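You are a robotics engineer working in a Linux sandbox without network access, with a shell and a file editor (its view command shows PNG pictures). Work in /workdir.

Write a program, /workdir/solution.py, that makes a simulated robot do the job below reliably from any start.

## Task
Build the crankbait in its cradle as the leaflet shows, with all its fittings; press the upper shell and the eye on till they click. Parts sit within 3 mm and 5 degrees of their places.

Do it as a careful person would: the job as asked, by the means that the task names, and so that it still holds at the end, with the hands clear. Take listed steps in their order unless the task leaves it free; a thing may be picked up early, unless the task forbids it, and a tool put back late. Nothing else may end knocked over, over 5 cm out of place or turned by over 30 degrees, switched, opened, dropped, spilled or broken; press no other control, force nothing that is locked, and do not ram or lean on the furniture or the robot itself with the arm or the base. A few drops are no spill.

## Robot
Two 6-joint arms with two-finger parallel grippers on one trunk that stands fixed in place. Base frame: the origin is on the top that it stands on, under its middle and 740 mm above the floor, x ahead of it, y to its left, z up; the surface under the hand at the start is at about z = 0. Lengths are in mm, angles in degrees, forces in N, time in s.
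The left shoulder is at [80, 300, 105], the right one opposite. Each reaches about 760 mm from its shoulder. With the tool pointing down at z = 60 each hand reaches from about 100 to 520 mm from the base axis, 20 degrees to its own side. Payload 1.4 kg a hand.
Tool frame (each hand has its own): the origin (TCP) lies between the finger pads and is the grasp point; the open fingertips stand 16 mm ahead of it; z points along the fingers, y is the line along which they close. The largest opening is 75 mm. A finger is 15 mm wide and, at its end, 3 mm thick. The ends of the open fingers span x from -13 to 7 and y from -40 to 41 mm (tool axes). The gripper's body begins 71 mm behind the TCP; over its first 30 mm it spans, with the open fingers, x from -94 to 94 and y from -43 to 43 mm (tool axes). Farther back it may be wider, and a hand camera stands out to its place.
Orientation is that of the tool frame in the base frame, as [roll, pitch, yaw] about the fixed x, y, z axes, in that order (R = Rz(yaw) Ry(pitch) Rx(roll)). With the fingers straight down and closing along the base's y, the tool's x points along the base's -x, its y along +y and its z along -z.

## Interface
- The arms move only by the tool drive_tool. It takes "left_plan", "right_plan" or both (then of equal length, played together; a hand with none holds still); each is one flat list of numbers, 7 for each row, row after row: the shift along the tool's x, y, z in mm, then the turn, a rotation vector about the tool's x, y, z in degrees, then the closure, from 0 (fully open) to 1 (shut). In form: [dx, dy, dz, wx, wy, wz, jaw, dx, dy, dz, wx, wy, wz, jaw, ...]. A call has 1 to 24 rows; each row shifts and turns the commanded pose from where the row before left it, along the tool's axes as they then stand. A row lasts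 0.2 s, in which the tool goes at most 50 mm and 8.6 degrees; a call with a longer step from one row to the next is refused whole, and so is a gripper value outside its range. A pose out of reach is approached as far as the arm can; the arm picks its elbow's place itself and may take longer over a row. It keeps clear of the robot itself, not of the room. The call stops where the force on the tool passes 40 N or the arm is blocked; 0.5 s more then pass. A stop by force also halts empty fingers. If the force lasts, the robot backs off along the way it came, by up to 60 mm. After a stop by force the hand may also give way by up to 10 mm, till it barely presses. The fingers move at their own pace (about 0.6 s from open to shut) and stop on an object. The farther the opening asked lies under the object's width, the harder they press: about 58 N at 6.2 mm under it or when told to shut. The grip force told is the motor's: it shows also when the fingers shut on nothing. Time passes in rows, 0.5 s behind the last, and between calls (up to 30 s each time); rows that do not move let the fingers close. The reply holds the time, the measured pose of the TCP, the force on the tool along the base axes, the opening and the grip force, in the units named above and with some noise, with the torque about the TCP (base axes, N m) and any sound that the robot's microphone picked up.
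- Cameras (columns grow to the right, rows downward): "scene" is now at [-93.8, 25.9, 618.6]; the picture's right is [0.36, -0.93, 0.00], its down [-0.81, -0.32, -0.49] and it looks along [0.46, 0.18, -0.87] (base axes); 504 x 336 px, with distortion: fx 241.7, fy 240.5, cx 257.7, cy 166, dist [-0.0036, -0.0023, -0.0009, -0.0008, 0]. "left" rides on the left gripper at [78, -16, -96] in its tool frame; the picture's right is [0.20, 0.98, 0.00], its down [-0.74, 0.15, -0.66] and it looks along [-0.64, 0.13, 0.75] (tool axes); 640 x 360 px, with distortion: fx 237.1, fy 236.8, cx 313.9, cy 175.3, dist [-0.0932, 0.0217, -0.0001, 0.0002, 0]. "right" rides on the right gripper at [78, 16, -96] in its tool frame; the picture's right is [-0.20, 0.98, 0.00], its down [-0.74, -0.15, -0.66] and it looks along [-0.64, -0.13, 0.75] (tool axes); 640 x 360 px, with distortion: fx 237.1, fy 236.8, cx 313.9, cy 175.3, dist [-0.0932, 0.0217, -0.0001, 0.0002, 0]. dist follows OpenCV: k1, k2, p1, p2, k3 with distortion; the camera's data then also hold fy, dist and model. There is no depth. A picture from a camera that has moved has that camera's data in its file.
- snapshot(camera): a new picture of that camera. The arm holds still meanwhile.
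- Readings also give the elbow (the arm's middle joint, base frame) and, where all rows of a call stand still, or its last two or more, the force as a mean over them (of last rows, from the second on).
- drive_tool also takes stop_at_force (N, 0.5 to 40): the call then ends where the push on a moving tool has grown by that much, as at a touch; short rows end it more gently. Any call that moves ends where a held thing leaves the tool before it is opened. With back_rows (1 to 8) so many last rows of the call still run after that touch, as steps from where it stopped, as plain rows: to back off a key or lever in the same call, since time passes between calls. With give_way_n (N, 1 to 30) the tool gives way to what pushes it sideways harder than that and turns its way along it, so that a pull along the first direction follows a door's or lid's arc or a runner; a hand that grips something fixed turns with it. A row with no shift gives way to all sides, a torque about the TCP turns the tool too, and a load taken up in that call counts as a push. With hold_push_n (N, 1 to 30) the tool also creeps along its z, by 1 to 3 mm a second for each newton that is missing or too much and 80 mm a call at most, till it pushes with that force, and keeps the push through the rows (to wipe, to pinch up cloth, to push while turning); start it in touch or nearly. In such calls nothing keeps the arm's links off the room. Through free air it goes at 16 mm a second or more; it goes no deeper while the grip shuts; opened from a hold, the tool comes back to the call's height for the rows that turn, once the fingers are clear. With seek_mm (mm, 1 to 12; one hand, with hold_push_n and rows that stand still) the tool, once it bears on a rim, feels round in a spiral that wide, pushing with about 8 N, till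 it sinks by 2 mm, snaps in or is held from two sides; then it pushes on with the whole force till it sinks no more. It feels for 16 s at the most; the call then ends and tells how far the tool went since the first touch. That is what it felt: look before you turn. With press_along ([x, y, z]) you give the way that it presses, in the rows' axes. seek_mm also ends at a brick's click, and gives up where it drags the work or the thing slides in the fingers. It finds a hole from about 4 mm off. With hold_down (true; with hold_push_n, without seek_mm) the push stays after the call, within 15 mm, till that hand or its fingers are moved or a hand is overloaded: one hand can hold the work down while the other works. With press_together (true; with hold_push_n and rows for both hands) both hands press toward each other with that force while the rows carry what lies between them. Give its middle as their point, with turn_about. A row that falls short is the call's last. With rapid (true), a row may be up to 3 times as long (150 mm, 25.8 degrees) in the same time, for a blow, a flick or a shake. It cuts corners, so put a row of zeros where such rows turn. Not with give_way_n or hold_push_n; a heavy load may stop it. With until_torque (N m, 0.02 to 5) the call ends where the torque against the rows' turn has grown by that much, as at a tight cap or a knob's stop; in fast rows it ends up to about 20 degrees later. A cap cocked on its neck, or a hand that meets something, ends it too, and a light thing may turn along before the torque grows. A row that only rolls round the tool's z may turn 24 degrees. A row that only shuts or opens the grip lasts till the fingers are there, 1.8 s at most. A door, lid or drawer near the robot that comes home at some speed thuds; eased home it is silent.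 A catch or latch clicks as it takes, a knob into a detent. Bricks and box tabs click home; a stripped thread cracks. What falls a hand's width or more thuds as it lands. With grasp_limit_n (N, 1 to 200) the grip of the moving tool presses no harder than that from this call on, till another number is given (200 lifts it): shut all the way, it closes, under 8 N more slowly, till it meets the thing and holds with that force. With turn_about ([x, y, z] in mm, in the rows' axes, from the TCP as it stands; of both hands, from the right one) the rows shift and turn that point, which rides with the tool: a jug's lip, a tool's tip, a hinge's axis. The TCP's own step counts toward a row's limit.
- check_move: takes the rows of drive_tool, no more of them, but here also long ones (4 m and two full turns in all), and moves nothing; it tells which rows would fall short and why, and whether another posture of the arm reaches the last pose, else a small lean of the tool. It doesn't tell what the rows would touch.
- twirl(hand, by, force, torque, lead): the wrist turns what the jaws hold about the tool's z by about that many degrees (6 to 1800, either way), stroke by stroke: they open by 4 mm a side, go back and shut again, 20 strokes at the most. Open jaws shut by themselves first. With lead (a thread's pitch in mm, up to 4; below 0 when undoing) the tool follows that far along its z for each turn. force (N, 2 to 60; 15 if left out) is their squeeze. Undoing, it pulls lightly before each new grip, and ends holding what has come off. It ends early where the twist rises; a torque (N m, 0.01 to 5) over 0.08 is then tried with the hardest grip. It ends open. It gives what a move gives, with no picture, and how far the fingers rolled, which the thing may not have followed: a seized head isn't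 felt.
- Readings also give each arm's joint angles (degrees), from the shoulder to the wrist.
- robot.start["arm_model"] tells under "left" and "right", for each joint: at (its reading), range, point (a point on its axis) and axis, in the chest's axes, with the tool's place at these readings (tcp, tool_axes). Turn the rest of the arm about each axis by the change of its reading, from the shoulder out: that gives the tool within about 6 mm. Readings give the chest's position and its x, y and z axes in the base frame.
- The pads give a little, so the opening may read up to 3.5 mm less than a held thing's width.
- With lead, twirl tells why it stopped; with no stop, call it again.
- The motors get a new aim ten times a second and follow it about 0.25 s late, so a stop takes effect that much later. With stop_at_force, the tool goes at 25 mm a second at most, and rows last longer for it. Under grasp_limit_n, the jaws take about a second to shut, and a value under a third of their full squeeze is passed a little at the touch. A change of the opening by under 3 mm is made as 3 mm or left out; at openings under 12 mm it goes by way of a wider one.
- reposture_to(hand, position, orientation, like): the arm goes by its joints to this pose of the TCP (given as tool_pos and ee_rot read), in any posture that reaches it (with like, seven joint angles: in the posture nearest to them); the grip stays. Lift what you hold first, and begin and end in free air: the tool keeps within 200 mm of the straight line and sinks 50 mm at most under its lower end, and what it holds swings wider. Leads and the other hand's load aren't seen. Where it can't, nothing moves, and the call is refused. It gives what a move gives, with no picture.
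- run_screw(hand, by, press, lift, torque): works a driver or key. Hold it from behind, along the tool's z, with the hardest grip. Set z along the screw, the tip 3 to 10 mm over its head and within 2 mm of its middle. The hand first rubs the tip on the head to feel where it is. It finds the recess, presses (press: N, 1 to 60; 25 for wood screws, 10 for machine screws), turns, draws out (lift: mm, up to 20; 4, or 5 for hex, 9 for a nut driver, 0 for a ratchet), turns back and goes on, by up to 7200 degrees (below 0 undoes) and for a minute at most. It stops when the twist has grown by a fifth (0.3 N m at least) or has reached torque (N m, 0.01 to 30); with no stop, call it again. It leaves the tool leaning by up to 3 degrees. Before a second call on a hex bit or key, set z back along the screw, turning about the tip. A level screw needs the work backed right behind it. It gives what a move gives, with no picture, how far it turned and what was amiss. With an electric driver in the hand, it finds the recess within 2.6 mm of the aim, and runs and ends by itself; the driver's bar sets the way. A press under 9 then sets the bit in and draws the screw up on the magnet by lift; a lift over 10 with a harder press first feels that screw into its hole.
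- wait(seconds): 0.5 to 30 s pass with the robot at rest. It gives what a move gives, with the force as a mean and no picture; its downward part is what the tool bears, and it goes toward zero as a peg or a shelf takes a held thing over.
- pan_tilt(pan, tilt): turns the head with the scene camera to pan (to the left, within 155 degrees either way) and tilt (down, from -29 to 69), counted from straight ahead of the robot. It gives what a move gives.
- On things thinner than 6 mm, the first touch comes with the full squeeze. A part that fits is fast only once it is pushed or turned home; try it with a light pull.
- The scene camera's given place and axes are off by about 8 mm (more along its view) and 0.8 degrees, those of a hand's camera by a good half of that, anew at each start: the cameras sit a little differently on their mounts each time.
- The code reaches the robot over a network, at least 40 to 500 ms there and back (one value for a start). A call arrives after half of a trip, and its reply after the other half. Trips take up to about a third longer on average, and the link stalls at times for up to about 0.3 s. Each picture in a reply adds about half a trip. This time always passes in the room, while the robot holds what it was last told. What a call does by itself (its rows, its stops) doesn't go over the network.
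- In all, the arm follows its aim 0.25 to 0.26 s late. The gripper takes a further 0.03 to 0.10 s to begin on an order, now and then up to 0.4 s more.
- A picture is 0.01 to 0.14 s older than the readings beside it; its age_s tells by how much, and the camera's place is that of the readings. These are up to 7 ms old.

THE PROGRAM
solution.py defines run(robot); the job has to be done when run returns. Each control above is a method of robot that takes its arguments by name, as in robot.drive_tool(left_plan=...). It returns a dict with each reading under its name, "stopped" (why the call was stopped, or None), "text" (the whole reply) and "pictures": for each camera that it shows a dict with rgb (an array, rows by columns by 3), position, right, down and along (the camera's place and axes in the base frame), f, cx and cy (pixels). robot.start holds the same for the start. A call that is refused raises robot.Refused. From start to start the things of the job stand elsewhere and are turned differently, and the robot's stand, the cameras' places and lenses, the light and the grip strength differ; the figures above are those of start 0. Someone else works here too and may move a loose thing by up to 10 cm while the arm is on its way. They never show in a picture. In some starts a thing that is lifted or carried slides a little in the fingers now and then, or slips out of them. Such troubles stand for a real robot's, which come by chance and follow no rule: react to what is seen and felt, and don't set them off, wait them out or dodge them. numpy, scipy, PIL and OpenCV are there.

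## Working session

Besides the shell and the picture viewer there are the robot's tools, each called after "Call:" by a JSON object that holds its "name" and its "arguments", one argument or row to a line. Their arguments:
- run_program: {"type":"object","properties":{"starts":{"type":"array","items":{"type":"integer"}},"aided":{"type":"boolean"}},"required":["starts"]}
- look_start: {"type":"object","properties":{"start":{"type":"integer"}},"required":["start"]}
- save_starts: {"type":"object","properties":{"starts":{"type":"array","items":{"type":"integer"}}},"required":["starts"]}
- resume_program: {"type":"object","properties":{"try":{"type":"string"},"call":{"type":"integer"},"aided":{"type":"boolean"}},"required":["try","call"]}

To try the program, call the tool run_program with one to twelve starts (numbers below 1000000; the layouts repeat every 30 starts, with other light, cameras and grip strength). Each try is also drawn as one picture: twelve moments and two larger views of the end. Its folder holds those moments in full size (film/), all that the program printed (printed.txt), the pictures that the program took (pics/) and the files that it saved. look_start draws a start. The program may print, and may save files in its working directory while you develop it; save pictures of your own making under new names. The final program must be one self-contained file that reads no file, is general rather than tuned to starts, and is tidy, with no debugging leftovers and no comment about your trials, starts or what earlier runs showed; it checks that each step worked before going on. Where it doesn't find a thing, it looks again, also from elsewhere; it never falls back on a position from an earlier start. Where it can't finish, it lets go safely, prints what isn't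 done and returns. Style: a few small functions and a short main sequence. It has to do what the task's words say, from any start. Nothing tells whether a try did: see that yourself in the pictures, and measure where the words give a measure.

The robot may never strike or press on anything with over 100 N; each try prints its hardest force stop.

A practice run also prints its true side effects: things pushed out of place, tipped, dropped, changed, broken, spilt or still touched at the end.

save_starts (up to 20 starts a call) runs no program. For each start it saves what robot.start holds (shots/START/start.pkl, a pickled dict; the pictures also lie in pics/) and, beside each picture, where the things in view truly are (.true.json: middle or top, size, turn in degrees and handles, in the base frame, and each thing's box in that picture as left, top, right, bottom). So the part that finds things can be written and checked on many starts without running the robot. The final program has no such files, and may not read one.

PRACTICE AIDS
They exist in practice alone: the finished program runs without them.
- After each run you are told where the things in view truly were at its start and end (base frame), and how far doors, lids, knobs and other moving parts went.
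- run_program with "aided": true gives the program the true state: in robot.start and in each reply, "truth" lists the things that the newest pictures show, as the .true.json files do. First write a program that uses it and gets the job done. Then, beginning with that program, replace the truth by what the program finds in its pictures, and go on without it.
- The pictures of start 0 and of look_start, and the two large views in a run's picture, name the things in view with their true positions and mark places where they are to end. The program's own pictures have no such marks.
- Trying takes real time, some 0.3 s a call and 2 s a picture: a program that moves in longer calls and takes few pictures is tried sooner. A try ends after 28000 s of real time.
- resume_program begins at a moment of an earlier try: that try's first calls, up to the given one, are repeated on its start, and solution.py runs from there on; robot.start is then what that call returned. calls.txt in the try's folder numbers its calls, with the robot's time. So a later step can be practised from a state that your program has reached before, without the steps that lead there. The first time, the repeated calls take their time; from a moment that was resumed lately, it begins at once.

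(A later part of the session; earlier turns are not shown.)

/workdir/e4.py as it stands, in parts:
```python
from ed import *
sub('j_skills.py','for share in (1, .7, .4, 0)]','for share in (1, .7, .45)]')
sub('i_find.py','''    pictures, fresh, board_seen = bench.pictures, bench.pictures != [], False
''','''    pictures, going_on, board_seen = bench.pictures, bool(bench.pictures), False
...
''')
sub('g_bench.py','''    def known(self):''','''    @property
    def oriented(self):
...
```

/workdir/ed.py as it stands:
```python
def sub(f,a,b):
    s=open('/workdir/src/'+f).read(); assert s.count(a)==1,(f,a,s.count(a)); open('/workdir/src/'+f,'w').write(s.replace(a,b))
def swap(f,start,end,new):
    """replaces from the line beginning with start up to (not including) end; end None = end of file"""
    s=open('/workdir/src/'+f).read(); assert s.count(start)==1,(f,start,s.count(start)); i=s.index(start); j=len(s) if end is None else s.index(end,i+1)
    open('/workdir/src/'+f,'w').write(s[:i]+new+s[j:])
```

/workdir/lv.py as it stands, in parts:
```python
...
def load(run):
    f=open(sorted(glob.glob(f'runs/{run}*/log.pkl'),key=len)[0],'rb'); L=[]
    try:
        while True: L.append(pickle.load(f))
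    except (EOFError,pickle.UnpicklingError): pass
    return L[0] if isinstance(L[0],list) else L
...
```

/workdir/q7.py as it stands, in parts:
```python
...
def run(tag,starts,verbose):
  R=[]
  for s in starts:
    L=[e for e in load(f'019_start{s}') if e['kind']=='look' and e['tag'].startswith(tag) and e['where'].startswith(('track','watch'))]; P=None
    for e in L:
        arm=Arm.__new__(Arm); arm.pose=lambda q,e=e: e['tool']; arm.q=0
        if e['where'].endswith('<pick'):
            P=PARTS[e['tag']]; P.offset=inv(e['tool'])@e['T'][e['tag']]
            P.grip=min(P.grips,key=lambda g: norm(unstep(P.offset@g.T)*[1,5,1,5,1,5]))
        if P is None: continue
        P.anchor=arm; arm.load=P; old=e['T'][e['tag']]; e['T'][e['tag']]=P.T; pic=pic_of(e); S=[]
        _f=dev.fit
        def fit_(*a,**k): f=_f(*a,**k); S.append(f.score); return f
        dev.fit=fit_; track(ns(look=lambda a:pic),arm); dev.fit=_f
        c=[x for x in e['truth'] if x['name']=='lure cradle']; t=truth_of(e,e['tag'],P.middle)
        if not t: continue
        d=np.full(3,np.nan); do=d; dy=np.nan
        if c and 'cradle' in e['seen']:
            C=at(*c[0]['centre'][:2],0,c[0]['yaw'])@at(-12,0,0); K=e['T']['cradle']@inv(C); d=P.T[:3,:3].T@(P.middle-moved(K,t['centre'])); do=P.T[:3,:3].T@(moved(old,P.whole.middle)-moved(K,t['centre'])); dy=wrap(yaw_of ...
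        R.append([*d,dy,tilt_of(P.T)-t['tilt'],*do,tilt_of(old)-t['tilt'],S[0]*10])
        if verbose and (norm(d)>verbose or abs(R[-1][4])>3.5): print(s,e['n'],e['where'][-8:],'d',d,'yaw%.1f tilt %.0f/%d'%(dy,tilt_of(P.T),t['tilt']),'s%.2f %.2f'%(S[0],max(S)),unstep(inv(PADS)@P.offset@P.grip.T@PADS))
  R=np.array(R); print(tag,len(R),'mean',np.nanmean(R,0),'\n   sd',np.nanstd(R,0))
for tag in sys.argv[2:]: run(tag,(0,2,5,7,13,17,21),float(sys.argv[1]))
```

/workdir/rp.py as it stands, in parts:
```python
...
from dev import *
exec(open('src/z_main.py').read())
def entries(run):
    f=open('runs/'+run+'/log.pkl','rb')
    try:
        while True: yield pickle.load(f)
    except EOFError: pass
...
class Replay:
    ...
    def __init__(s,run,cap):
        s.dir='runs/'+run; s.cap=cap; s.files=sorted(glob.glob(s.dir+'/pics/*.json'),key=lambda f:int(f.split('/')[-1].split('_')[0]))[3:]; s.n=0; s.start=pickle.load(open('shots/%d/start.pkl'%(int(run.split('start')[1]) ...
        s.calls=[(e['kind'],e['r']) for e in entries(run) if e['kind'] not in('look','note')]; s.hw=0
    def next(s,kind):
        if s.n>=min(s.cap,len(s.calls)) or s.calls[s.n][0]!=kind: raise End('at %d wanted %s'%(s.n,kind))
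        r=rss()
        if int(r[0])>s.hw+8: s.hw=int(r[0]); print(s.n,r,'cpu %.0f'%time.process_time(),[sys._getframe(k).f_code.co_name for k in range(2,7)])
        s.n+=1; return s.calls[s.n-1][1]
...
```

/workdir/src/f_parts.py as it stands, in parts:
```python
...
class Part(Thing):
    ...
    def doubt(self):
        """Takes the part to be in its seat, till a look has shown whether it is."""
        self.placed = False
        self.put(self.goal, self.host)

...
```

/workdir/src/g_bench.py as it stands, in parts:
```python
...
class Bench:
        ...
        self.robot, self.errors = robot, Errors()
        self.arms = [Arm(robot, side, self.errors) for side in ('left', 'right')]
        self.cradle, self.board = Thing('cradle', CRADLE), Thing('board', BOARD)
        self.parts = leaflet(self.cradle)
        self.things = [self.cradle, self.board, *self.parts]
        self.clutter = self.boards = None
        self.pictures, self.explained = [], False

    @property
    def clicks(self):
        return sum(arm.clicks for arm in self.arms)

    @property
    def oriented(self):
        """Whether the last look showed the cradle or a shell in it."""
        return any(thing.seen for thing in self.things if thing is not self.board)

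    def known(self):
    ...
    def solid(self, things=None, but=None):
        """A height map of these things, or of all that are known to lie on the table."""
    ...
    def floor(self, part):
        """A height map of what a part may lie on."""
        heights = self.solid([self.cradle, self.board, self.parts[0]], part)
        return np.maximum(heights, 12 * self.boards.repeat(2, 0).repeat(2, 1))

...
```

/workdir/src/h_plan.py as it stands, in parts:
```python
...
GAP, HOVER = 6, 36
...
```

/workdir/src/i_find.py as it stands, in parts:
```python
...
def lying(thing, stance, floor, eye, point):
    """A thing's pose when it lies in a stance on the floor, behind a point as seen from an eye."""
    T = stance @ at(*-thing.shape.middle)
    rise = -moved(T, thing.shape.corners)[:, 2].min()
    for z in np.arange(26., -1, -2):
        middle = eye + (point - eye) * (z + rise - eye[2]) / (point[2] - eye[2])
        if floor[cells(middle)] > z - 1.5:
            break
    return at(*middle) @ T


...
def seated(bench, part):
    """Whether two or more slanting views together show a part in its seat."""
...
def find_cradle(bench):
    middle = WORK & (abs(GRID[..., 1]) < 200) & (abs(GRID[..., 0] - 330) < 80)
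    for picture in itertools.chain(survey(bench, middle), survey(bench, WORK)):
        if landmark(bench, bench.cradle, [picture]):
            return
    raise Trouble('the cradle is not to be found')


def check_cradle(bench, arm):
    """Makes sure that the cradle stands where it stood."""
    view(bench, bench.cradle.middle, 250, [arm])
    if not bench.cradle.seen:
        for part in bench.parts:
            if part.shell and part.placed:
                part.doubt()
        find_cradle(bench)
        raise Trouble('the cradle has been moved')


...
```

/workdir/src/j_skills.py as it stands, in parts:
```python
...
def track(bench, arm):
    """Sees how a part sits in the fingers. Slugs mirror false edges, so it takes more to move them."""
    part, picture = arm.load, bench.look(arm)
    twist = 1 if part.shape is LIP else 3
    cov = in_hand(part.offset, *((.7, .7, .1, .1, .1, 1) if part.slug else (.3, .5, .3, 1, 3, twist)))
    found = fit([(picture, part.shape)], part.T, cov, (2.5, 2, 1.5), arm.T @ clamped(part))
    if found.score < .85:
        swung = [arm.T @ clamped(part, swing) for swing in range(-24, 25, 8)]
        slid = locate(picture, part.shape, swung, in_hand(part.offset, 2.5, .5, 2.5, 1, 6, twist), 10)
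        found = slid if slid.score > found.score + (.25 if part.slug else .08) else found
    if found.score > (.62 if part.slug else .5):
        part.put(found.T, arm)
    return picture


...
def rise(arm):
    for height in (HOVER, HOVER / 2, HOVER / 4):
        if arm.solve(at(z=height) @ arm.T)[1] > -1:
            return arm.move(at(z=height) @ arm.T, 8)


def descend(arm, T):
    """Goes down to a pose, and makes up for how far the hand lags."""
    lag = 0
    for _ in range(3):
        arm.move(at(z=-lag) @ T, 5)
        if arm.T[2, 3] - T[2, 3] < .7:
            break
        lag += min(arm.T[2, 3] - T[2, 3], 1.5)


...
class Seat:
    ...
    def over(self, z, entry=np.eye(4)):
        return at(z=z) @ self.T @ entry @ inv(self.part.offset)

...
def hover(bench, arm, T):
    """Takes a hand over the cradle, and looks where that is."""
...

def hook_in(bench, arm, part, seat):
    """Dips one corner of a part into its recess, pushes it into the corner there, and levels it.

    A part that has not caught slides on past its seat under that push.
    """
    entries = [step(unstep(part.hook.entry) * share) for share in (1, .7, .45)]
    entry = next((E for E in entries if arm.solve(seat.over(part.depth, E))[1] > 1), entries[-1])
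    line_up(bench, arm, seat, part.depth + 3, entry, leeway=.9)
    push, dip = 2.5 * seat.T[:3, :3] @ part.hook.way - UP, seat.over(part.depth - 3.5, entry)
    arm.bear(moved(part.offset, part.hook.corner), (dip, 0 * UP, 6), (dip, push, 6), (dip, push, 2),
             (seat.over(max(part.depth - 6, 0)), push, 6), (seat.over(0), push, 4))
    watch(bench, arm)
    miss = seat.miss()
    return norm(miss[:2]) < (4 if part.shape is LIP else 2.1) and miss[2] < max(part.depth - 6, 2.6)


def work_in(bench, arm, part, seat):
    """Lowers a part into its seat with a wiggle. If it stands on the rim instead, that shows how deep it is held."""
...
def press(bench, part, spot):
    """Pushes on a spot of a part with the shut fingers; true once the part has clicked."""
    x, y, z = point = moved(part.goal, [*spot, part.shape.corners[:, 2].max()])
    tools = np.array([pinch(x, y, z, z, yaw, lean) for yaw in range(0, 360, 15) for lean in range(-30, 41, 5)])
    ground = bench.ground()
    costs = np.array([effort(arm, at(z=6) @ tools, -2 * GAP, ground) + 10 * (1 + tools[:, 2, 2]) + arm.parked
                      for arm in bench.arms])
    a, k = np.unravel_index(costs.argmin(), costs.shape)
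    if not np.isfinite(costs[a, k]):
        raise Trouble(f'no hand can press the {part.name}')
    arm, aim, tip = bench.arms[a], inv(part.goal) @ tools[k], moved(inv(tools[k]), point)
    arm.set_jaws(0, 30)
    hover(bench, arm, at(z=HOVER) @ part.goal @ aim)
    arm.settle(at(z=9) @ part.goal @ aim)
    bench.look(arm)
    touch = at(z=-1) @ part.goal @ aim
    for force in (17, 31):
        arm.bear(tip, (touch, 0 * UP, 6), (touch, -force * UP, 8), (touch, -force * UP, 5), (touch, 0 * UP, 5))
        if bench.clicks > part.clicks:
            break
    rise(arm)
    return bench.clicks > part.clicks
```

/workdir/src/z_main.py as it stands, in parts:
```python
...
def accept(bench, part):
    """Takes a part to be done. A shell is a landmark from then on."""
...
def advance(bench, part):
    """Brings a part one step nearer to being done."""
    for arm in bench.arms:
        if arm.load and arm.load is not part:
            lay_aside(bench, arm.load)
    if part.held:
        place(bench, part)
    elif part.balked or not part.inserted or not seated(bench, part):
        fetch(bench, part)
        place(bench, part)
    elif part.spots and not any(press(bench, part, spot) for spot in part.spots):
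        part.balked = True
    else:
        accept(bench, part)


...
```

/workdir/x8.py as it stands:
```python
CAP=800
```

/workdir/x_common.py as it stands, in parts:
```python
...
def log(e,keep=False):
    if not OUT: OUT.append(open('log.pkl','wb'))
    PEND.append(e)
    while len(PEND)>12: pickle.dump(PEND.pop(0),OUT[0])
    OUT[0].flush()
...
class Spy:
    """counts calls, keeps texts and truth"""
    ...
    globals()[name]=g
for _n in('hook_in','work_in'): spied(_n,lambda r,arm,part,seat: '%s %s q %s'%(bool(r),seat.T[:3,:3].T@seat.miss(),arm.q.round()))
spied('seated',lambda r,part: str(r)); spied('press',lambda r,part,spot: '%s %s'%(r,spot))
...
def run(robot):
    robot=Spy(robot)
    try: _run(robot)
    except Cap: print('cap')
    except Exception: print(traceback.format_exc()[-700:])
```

View /workdir/v/a.png

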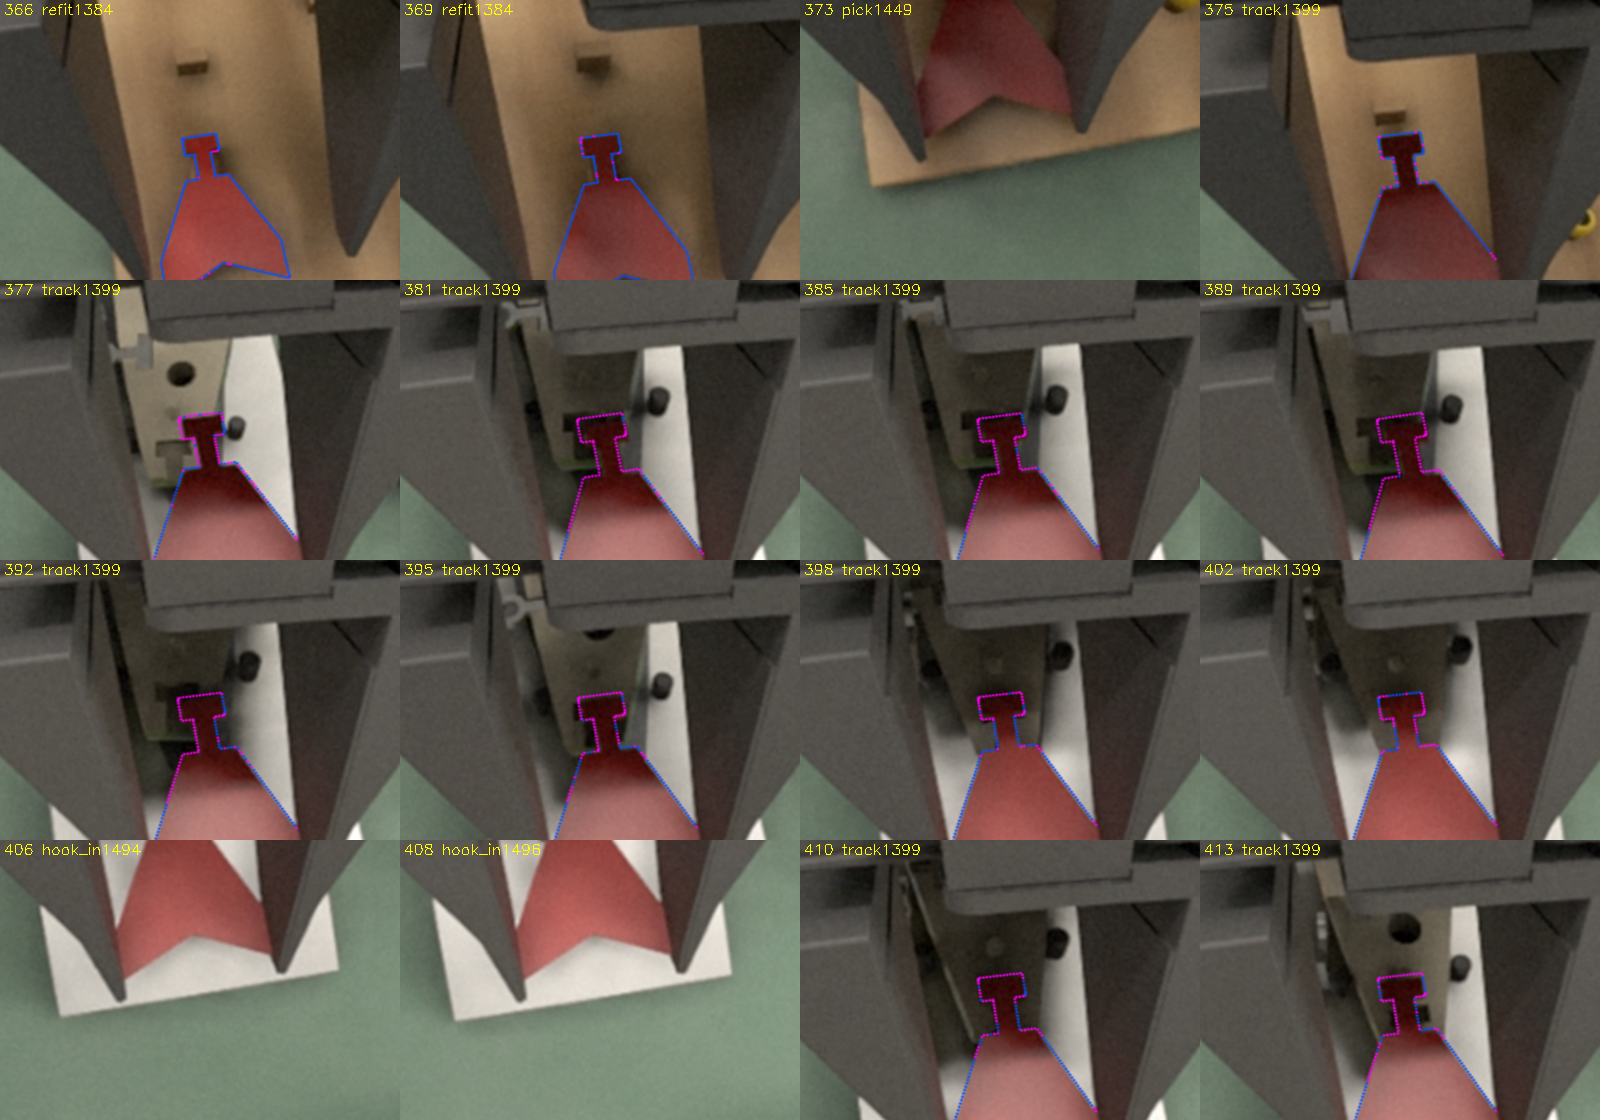

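```bash
cd /workdir && python3 - <<'E'
from ed import *
sub('j_skills.py',"""        found = slid if slid.score > found.score + (.25 if part.slug else .08) else found
""","""        if min(slid.score, slid.score * slid.count / max(found.count, 1)) > found.score + (.25 if part.slug else .08):
            found = slid
""")
E
sed -i "s/load(f'019_start{s}')/load(s)/; s/run(tag,(0,2,5,7,13,17,21),/run(tag,['019_start%d'%k for k in (0,2,5,7,13,17,21)]+['021_start9','021_start17'],/" q7.py; cat iv.py | head -8; timeout 550 python3 q7.py 2.5 lip fin hanger | cut -c1-150 | head -70
```

```text
"""iv.py RUN a b : believed minus true pose of the tagged part, relative to the lower shell"""
from hv import *
def rel(e):
    P=PARTS[e['tag']]; S=e['T']['lower shell']; mid=moved(e['T'][e['tag']],P.whole.middle) if e['tag'] in e['T'] else None
    t=truth_of(e,e['tag'],mid if mid is not None else S[:3,3]); c=[x for x in e['truth'] if x['name']=='lure cradle']
    if not t or not c or mid is None: return ''
    C=at(*c[0]['centre'][:2],0,c[0]['yaw'])@at(-12,0,24); g=moved(P.seat if e['tag']!='eye' else P.seat,P.whole.middle)
    B=inv(S@P.seat)@e['T'][e['tag']]
019_start0 454 399<pick d [-3.4  0.6 -0.3] yaw0.3 tilt 1/0 s0.72 0.80 [ 0.1 -0.1 -0.4  0.5 -1.1  0.2]
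lip 55 mean [-0.4 -0.  -0.2 -0.1 -0.4 -1.5 -0.8 -0.9 -4.7  8.2] 
   sd [0.6 0.6 0.4 0.3 0.7 2.1 1.4 1.8 4.7 0.8]
fin 27 mean [ 0.3 -0.2 -0.7 -0.3  0.2  0.2 -0.3 -0.7 -0.2  8.1] 
   sd [0.4 0.7 0.5 0.3 0.4 0.3 0.6 0.4 0.7 1. ]
019_start0 277 399<pick d [0.4 0.  3.1] yaw1.4 tilt 5/2 s0.65 0.67 [ 0.7 -0.4 -0.2 -0.   1.9  0.9]
019_start0 279 9<insert d [0.4 0.2 3.4] yaw1.0 tilt 4/3 s0.66 0.66 [ 0.6 -0.4 -0.1 -0.   3.1  0.9]
019_start0 281 <line_up d [-0.2 -0.3  2.9] yaw1.2 tilt 3/3 s0.67 0.67 [ 0.6 -0.6 -0.1 -0.   2.4  1.4]
019_start0 283 <line_up d [-0.2  0.3  2.6] yaw1.3 tilt 2/3 s0.68 0.69 [ 0.5 -0.5 -0.1 -0.1  1.6  1.2]
019_start0 285 <line_up d [-0.1  0.2  2.9] yaw1.3 tilt 1/3 s0.66 0.67 [ 0.5 -0.4 -0.  -0.1  0.8  1. ]
019_start0 293 <line_up d [0.2 0.2 2.5] yaw0.9 tilt 6/6 s0.93 0.93 [ 0.  -0.3  0.1  0.4  5.9  0.4]
019_start0 436 <hook_in d [ 0.9 -0.7  2. ] yaw-0.3 tilt 5/9 s0.60 0.69 [ 1.5 -0.3  0.5  0.1 -5.1  0.9]
019_start5 105 399<pick d [-1.4 -0.2 -0.4] yaw0.6 tilt 1/5 s0.78 0.80 [ 0.9  0.3 -1.3 -0.2 -0.2  1.6]
019_start7 118 <line_up d [-0.1 -0.2 -0.8] yaw-0.4 tilt 2/11 s0.66 0.69 [-0.8 -0.4  0.4  0.  -4.7 -2.4]
019_start7 122 <line_up d [ 0.6  0.4 -1.3] yaw-2.0 tilt 1/11 s0.60 0.66 [-0.6  0.2  0.5  0.2 -5.2  0.1]
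019_start7 206 <work_in d [-0.6  1.2 -0.6] yaw-2.0 tilt 1/9 s0.13 0.48 [-0.5 -0.5 -0.1  1.  -0.9  1.5]
019_start13 203 399<pick d [-0.2  0.6  1.9] yaw1.1 tilt 5/1 s0.56 0.57 [ 2.3 -0.3  0.7 -0.1  1.5  3.2]
019_start13 205 9<insert d [-1.   0.6  2.5] yaw0.8 tilt 5/1 s0.59 0.60 [ 2.4 -0.3  0.7  0.1  4.1  3.3]
019_start13 211 <line_up d [-1.4  0.6  2. ] yaw1.1 tilt 4/2 s0.61 0.61 [ 2.4 -0.3  0.6 -0.2  3.7  3.1]
019_start13 221 <line_up d [-0.5  0.6  2.4] yaw0.5 tilt 5/3 s0.67 0.67 [ 2.4 -0.3  0.3 -0.5  5.1  2.6]
019_start13 223 <line_up d [-1.   1.1  2.6] yaw0.4 tilt 6/3 s0.68 0.68 [ 2.5 -0.4  0.2 -0.4  5.8  2.7]
019_start13 226 <work_in d [-1.   2.1  2.5] yaw1.0 tilt 14/11 s0.87 0.87 [ 2.9 -0.5  0.4  0.8 13.4  1.5]
019_start13 242 399<pick d [-0.6  1.1  2.6] yaw1.1 tilt 6/3 s0.59 0.60 [ 1.  -0.1  0.7  0.   0.9 -0.9]
019_start13 244 9<insert d [-0.7  1.   2.7] yaw0.3 tilt 2/4 s0.61 0.61 [ 1.  -0.3  0.7  0.1  1.4 -0.2]
019_start13 246 <line_up d [-1.   0.5  2.9] yaw0.3 tilt 0/5 s0.61 0.61 [ 0.9 -0.3  0.8  0.   0.4 -0.2]
019_start13 248 <line_up d [-0.5  0.5  2.6] yaw0.0 tilt 1/5 s0.61 0.62 [ 0.9 -0.3  0.8  0.1  0.8 -0.1]
019_start13 250 <line_up d [-0.4  0.7  2.4] yaw0.9 tilt 0/5 s0.61 0.61 [ 0.9 -0.3  0.9  0.   0.4 -0.2]
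019_start17 134 399<pick d [-2.8 -0.3 -0. ] yaw1.8 tilt 0/2 s0.46 0.46 [ 0.8 -0.  -1.  -0.  -0.1 -0. ]
019_start17 171 399<pick d [ 1.6 -2.2 -1. ] yaw-0.5 tilt 1/1 s0.56 0.57 [-0.2  0.   0.3  0.1 -1.  -0.7]
019_start17 175 set_down d [ 2.6 -3.1 -0.7] yaw-0.2 tilt 0/0 s0.66 0.68 [-0.1  0.   0.2  0.1 -0.8 -0.7]
hanger 167 mean [-0.1  0.1  0.6  0.3 -0.4 -0.2  0.1  0.4 -2.3  8. ] 
   sd [0.7 0.8 1.1 0.8 1.9 0.8 0.8 1.1 3.5 1.3]
```

```bash
cd /workdir && python3 - <<'E'
from ed import *
sub('j_skills.py','def hook_in(bench, arm, part, seat):','def hook_in(bench, arm, part, seat, attempt):')
sub('j_skills.py','seat.over(part.depth - 3.5, entry)','seat.over(part.depth - 3.8 - attempt, entry)')
sub('j_skills.py','''    for _ in range(3):
        hover(bench, arm, seat.over(HOVER))
        if (hook_in if part.hook else work_in)(bench, arm, part, seat):
''','''    for attempt in range(3):
        hover(bench, arm, seat.over(HOVER))
        went = hook_in(bench, arm, part, seat, attempt) if part.hook else work_in(bench, arm, part, seat)
        if went or bench.snapped(part):
''')
sub('j_skills.py','''        if bench.clicks > part.clicks:
            break
    rise(arm)
    return bench.clicks > part.clicks''','''        if bench.snapped(part):
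            break
    rise(arm)
    return bench.snapped(part)''')
sub('g_bench.py','''    @property
    def oriented(self):''','''    def snapped(self, part):
        """Whether a part that has to be pressed on has clicked since it was taken up."""
        return bool(part.spots and part.grip) and self.clicks > part.clicks

    @property
    def oriented(self):''')
sub('z_main.py','''    elif part.balked or not part.inserted or not seated(bench, part):''','''    elif bench.snapped(part):
        accept(bench, part)
    elif part.balked or not part.inserted or not seated(bench, part):''')
sub('i_find.py','''        for part in bench.parts:
            if part.shell and part.placed:
                part.doubt()
        find_cradle(bench)''','''        shells = [part for part in bench.parts if part.shell and part.placed]
        for part in shells:
            part.doubt()
            part.placed = part is not shells[-1]
        find_cradle(bench)''')
sub('g_bench.py','''        heights = self.solid([self.cradle, self.board, self.parts[0]], part)''','''        shells = [other for other in self.parts if other.shell and other.placed]
        heights = self.solid([self.cradle, self.board, *shells], part)''')
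sub('i_find.py','np.arange(26., -1, -2)','np.arange(40., -1, -2)')
sub('../x_common.py','lambda r,arm,part,seat:','lambda r,arm,part,seat,*_:')
sub('../x_common.py','''    robot=Spy(robot)
''','''    robot=Spy(robot); log(dict(kind='start',n=-1,tag='',start=robot.start))
''')
sub('../rp.py',"s.start=pickle.load(open('shots/%d/start.pkl'%(int(run.split('start')[1])%30),'rb'))","s.start=next(entries(run)).get('start') or pickle.load(open('shots/%d/start.pkl'%(int(run.split('start')[1])%30),'rb'))")
sub('../rp.py',"('look','note')","('look','note','start')")
E
./mk.sh x8.py; timeout 550 python3 rp.py 021_start9 120 2>&1 | head -12; df -h /workdir | tail -1
```

```text
0 ['110', '110'] cpu 1 ['play', 'set_jaws', 'calibrate', 'run', 'runcall']
6 ['139', '139'] cpu 2 ['play', 'set_jaws', 'calibrate', 'run', 'runcall']
12 ['208', '208'] cpu 3 ['play', 'swing', 'park', 'travel', 'view']
19 ['221', '221'] cpu 8 ['play', 'swing', 'travel', 'view', 'get_bearings']
32 ['232', '232'] cpu 12 ['play', 'swing', 'travel', 'view', 'survey']
at 46 wanted drive_tool
rss ['232', '199']
        1    0.000   14.809 <string>:85(run)
        1    0.002   13.131 i_find.py:289(get_bearings)
       16    0.106    6.973 h_plan.py:145(view)
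       10    0.061    4.866 i_find.py:56(survey)
        1    0.003    4.664 i_find.py:274(take_stock)
/dev/vda        252G  4.7G   77G   6% /
```

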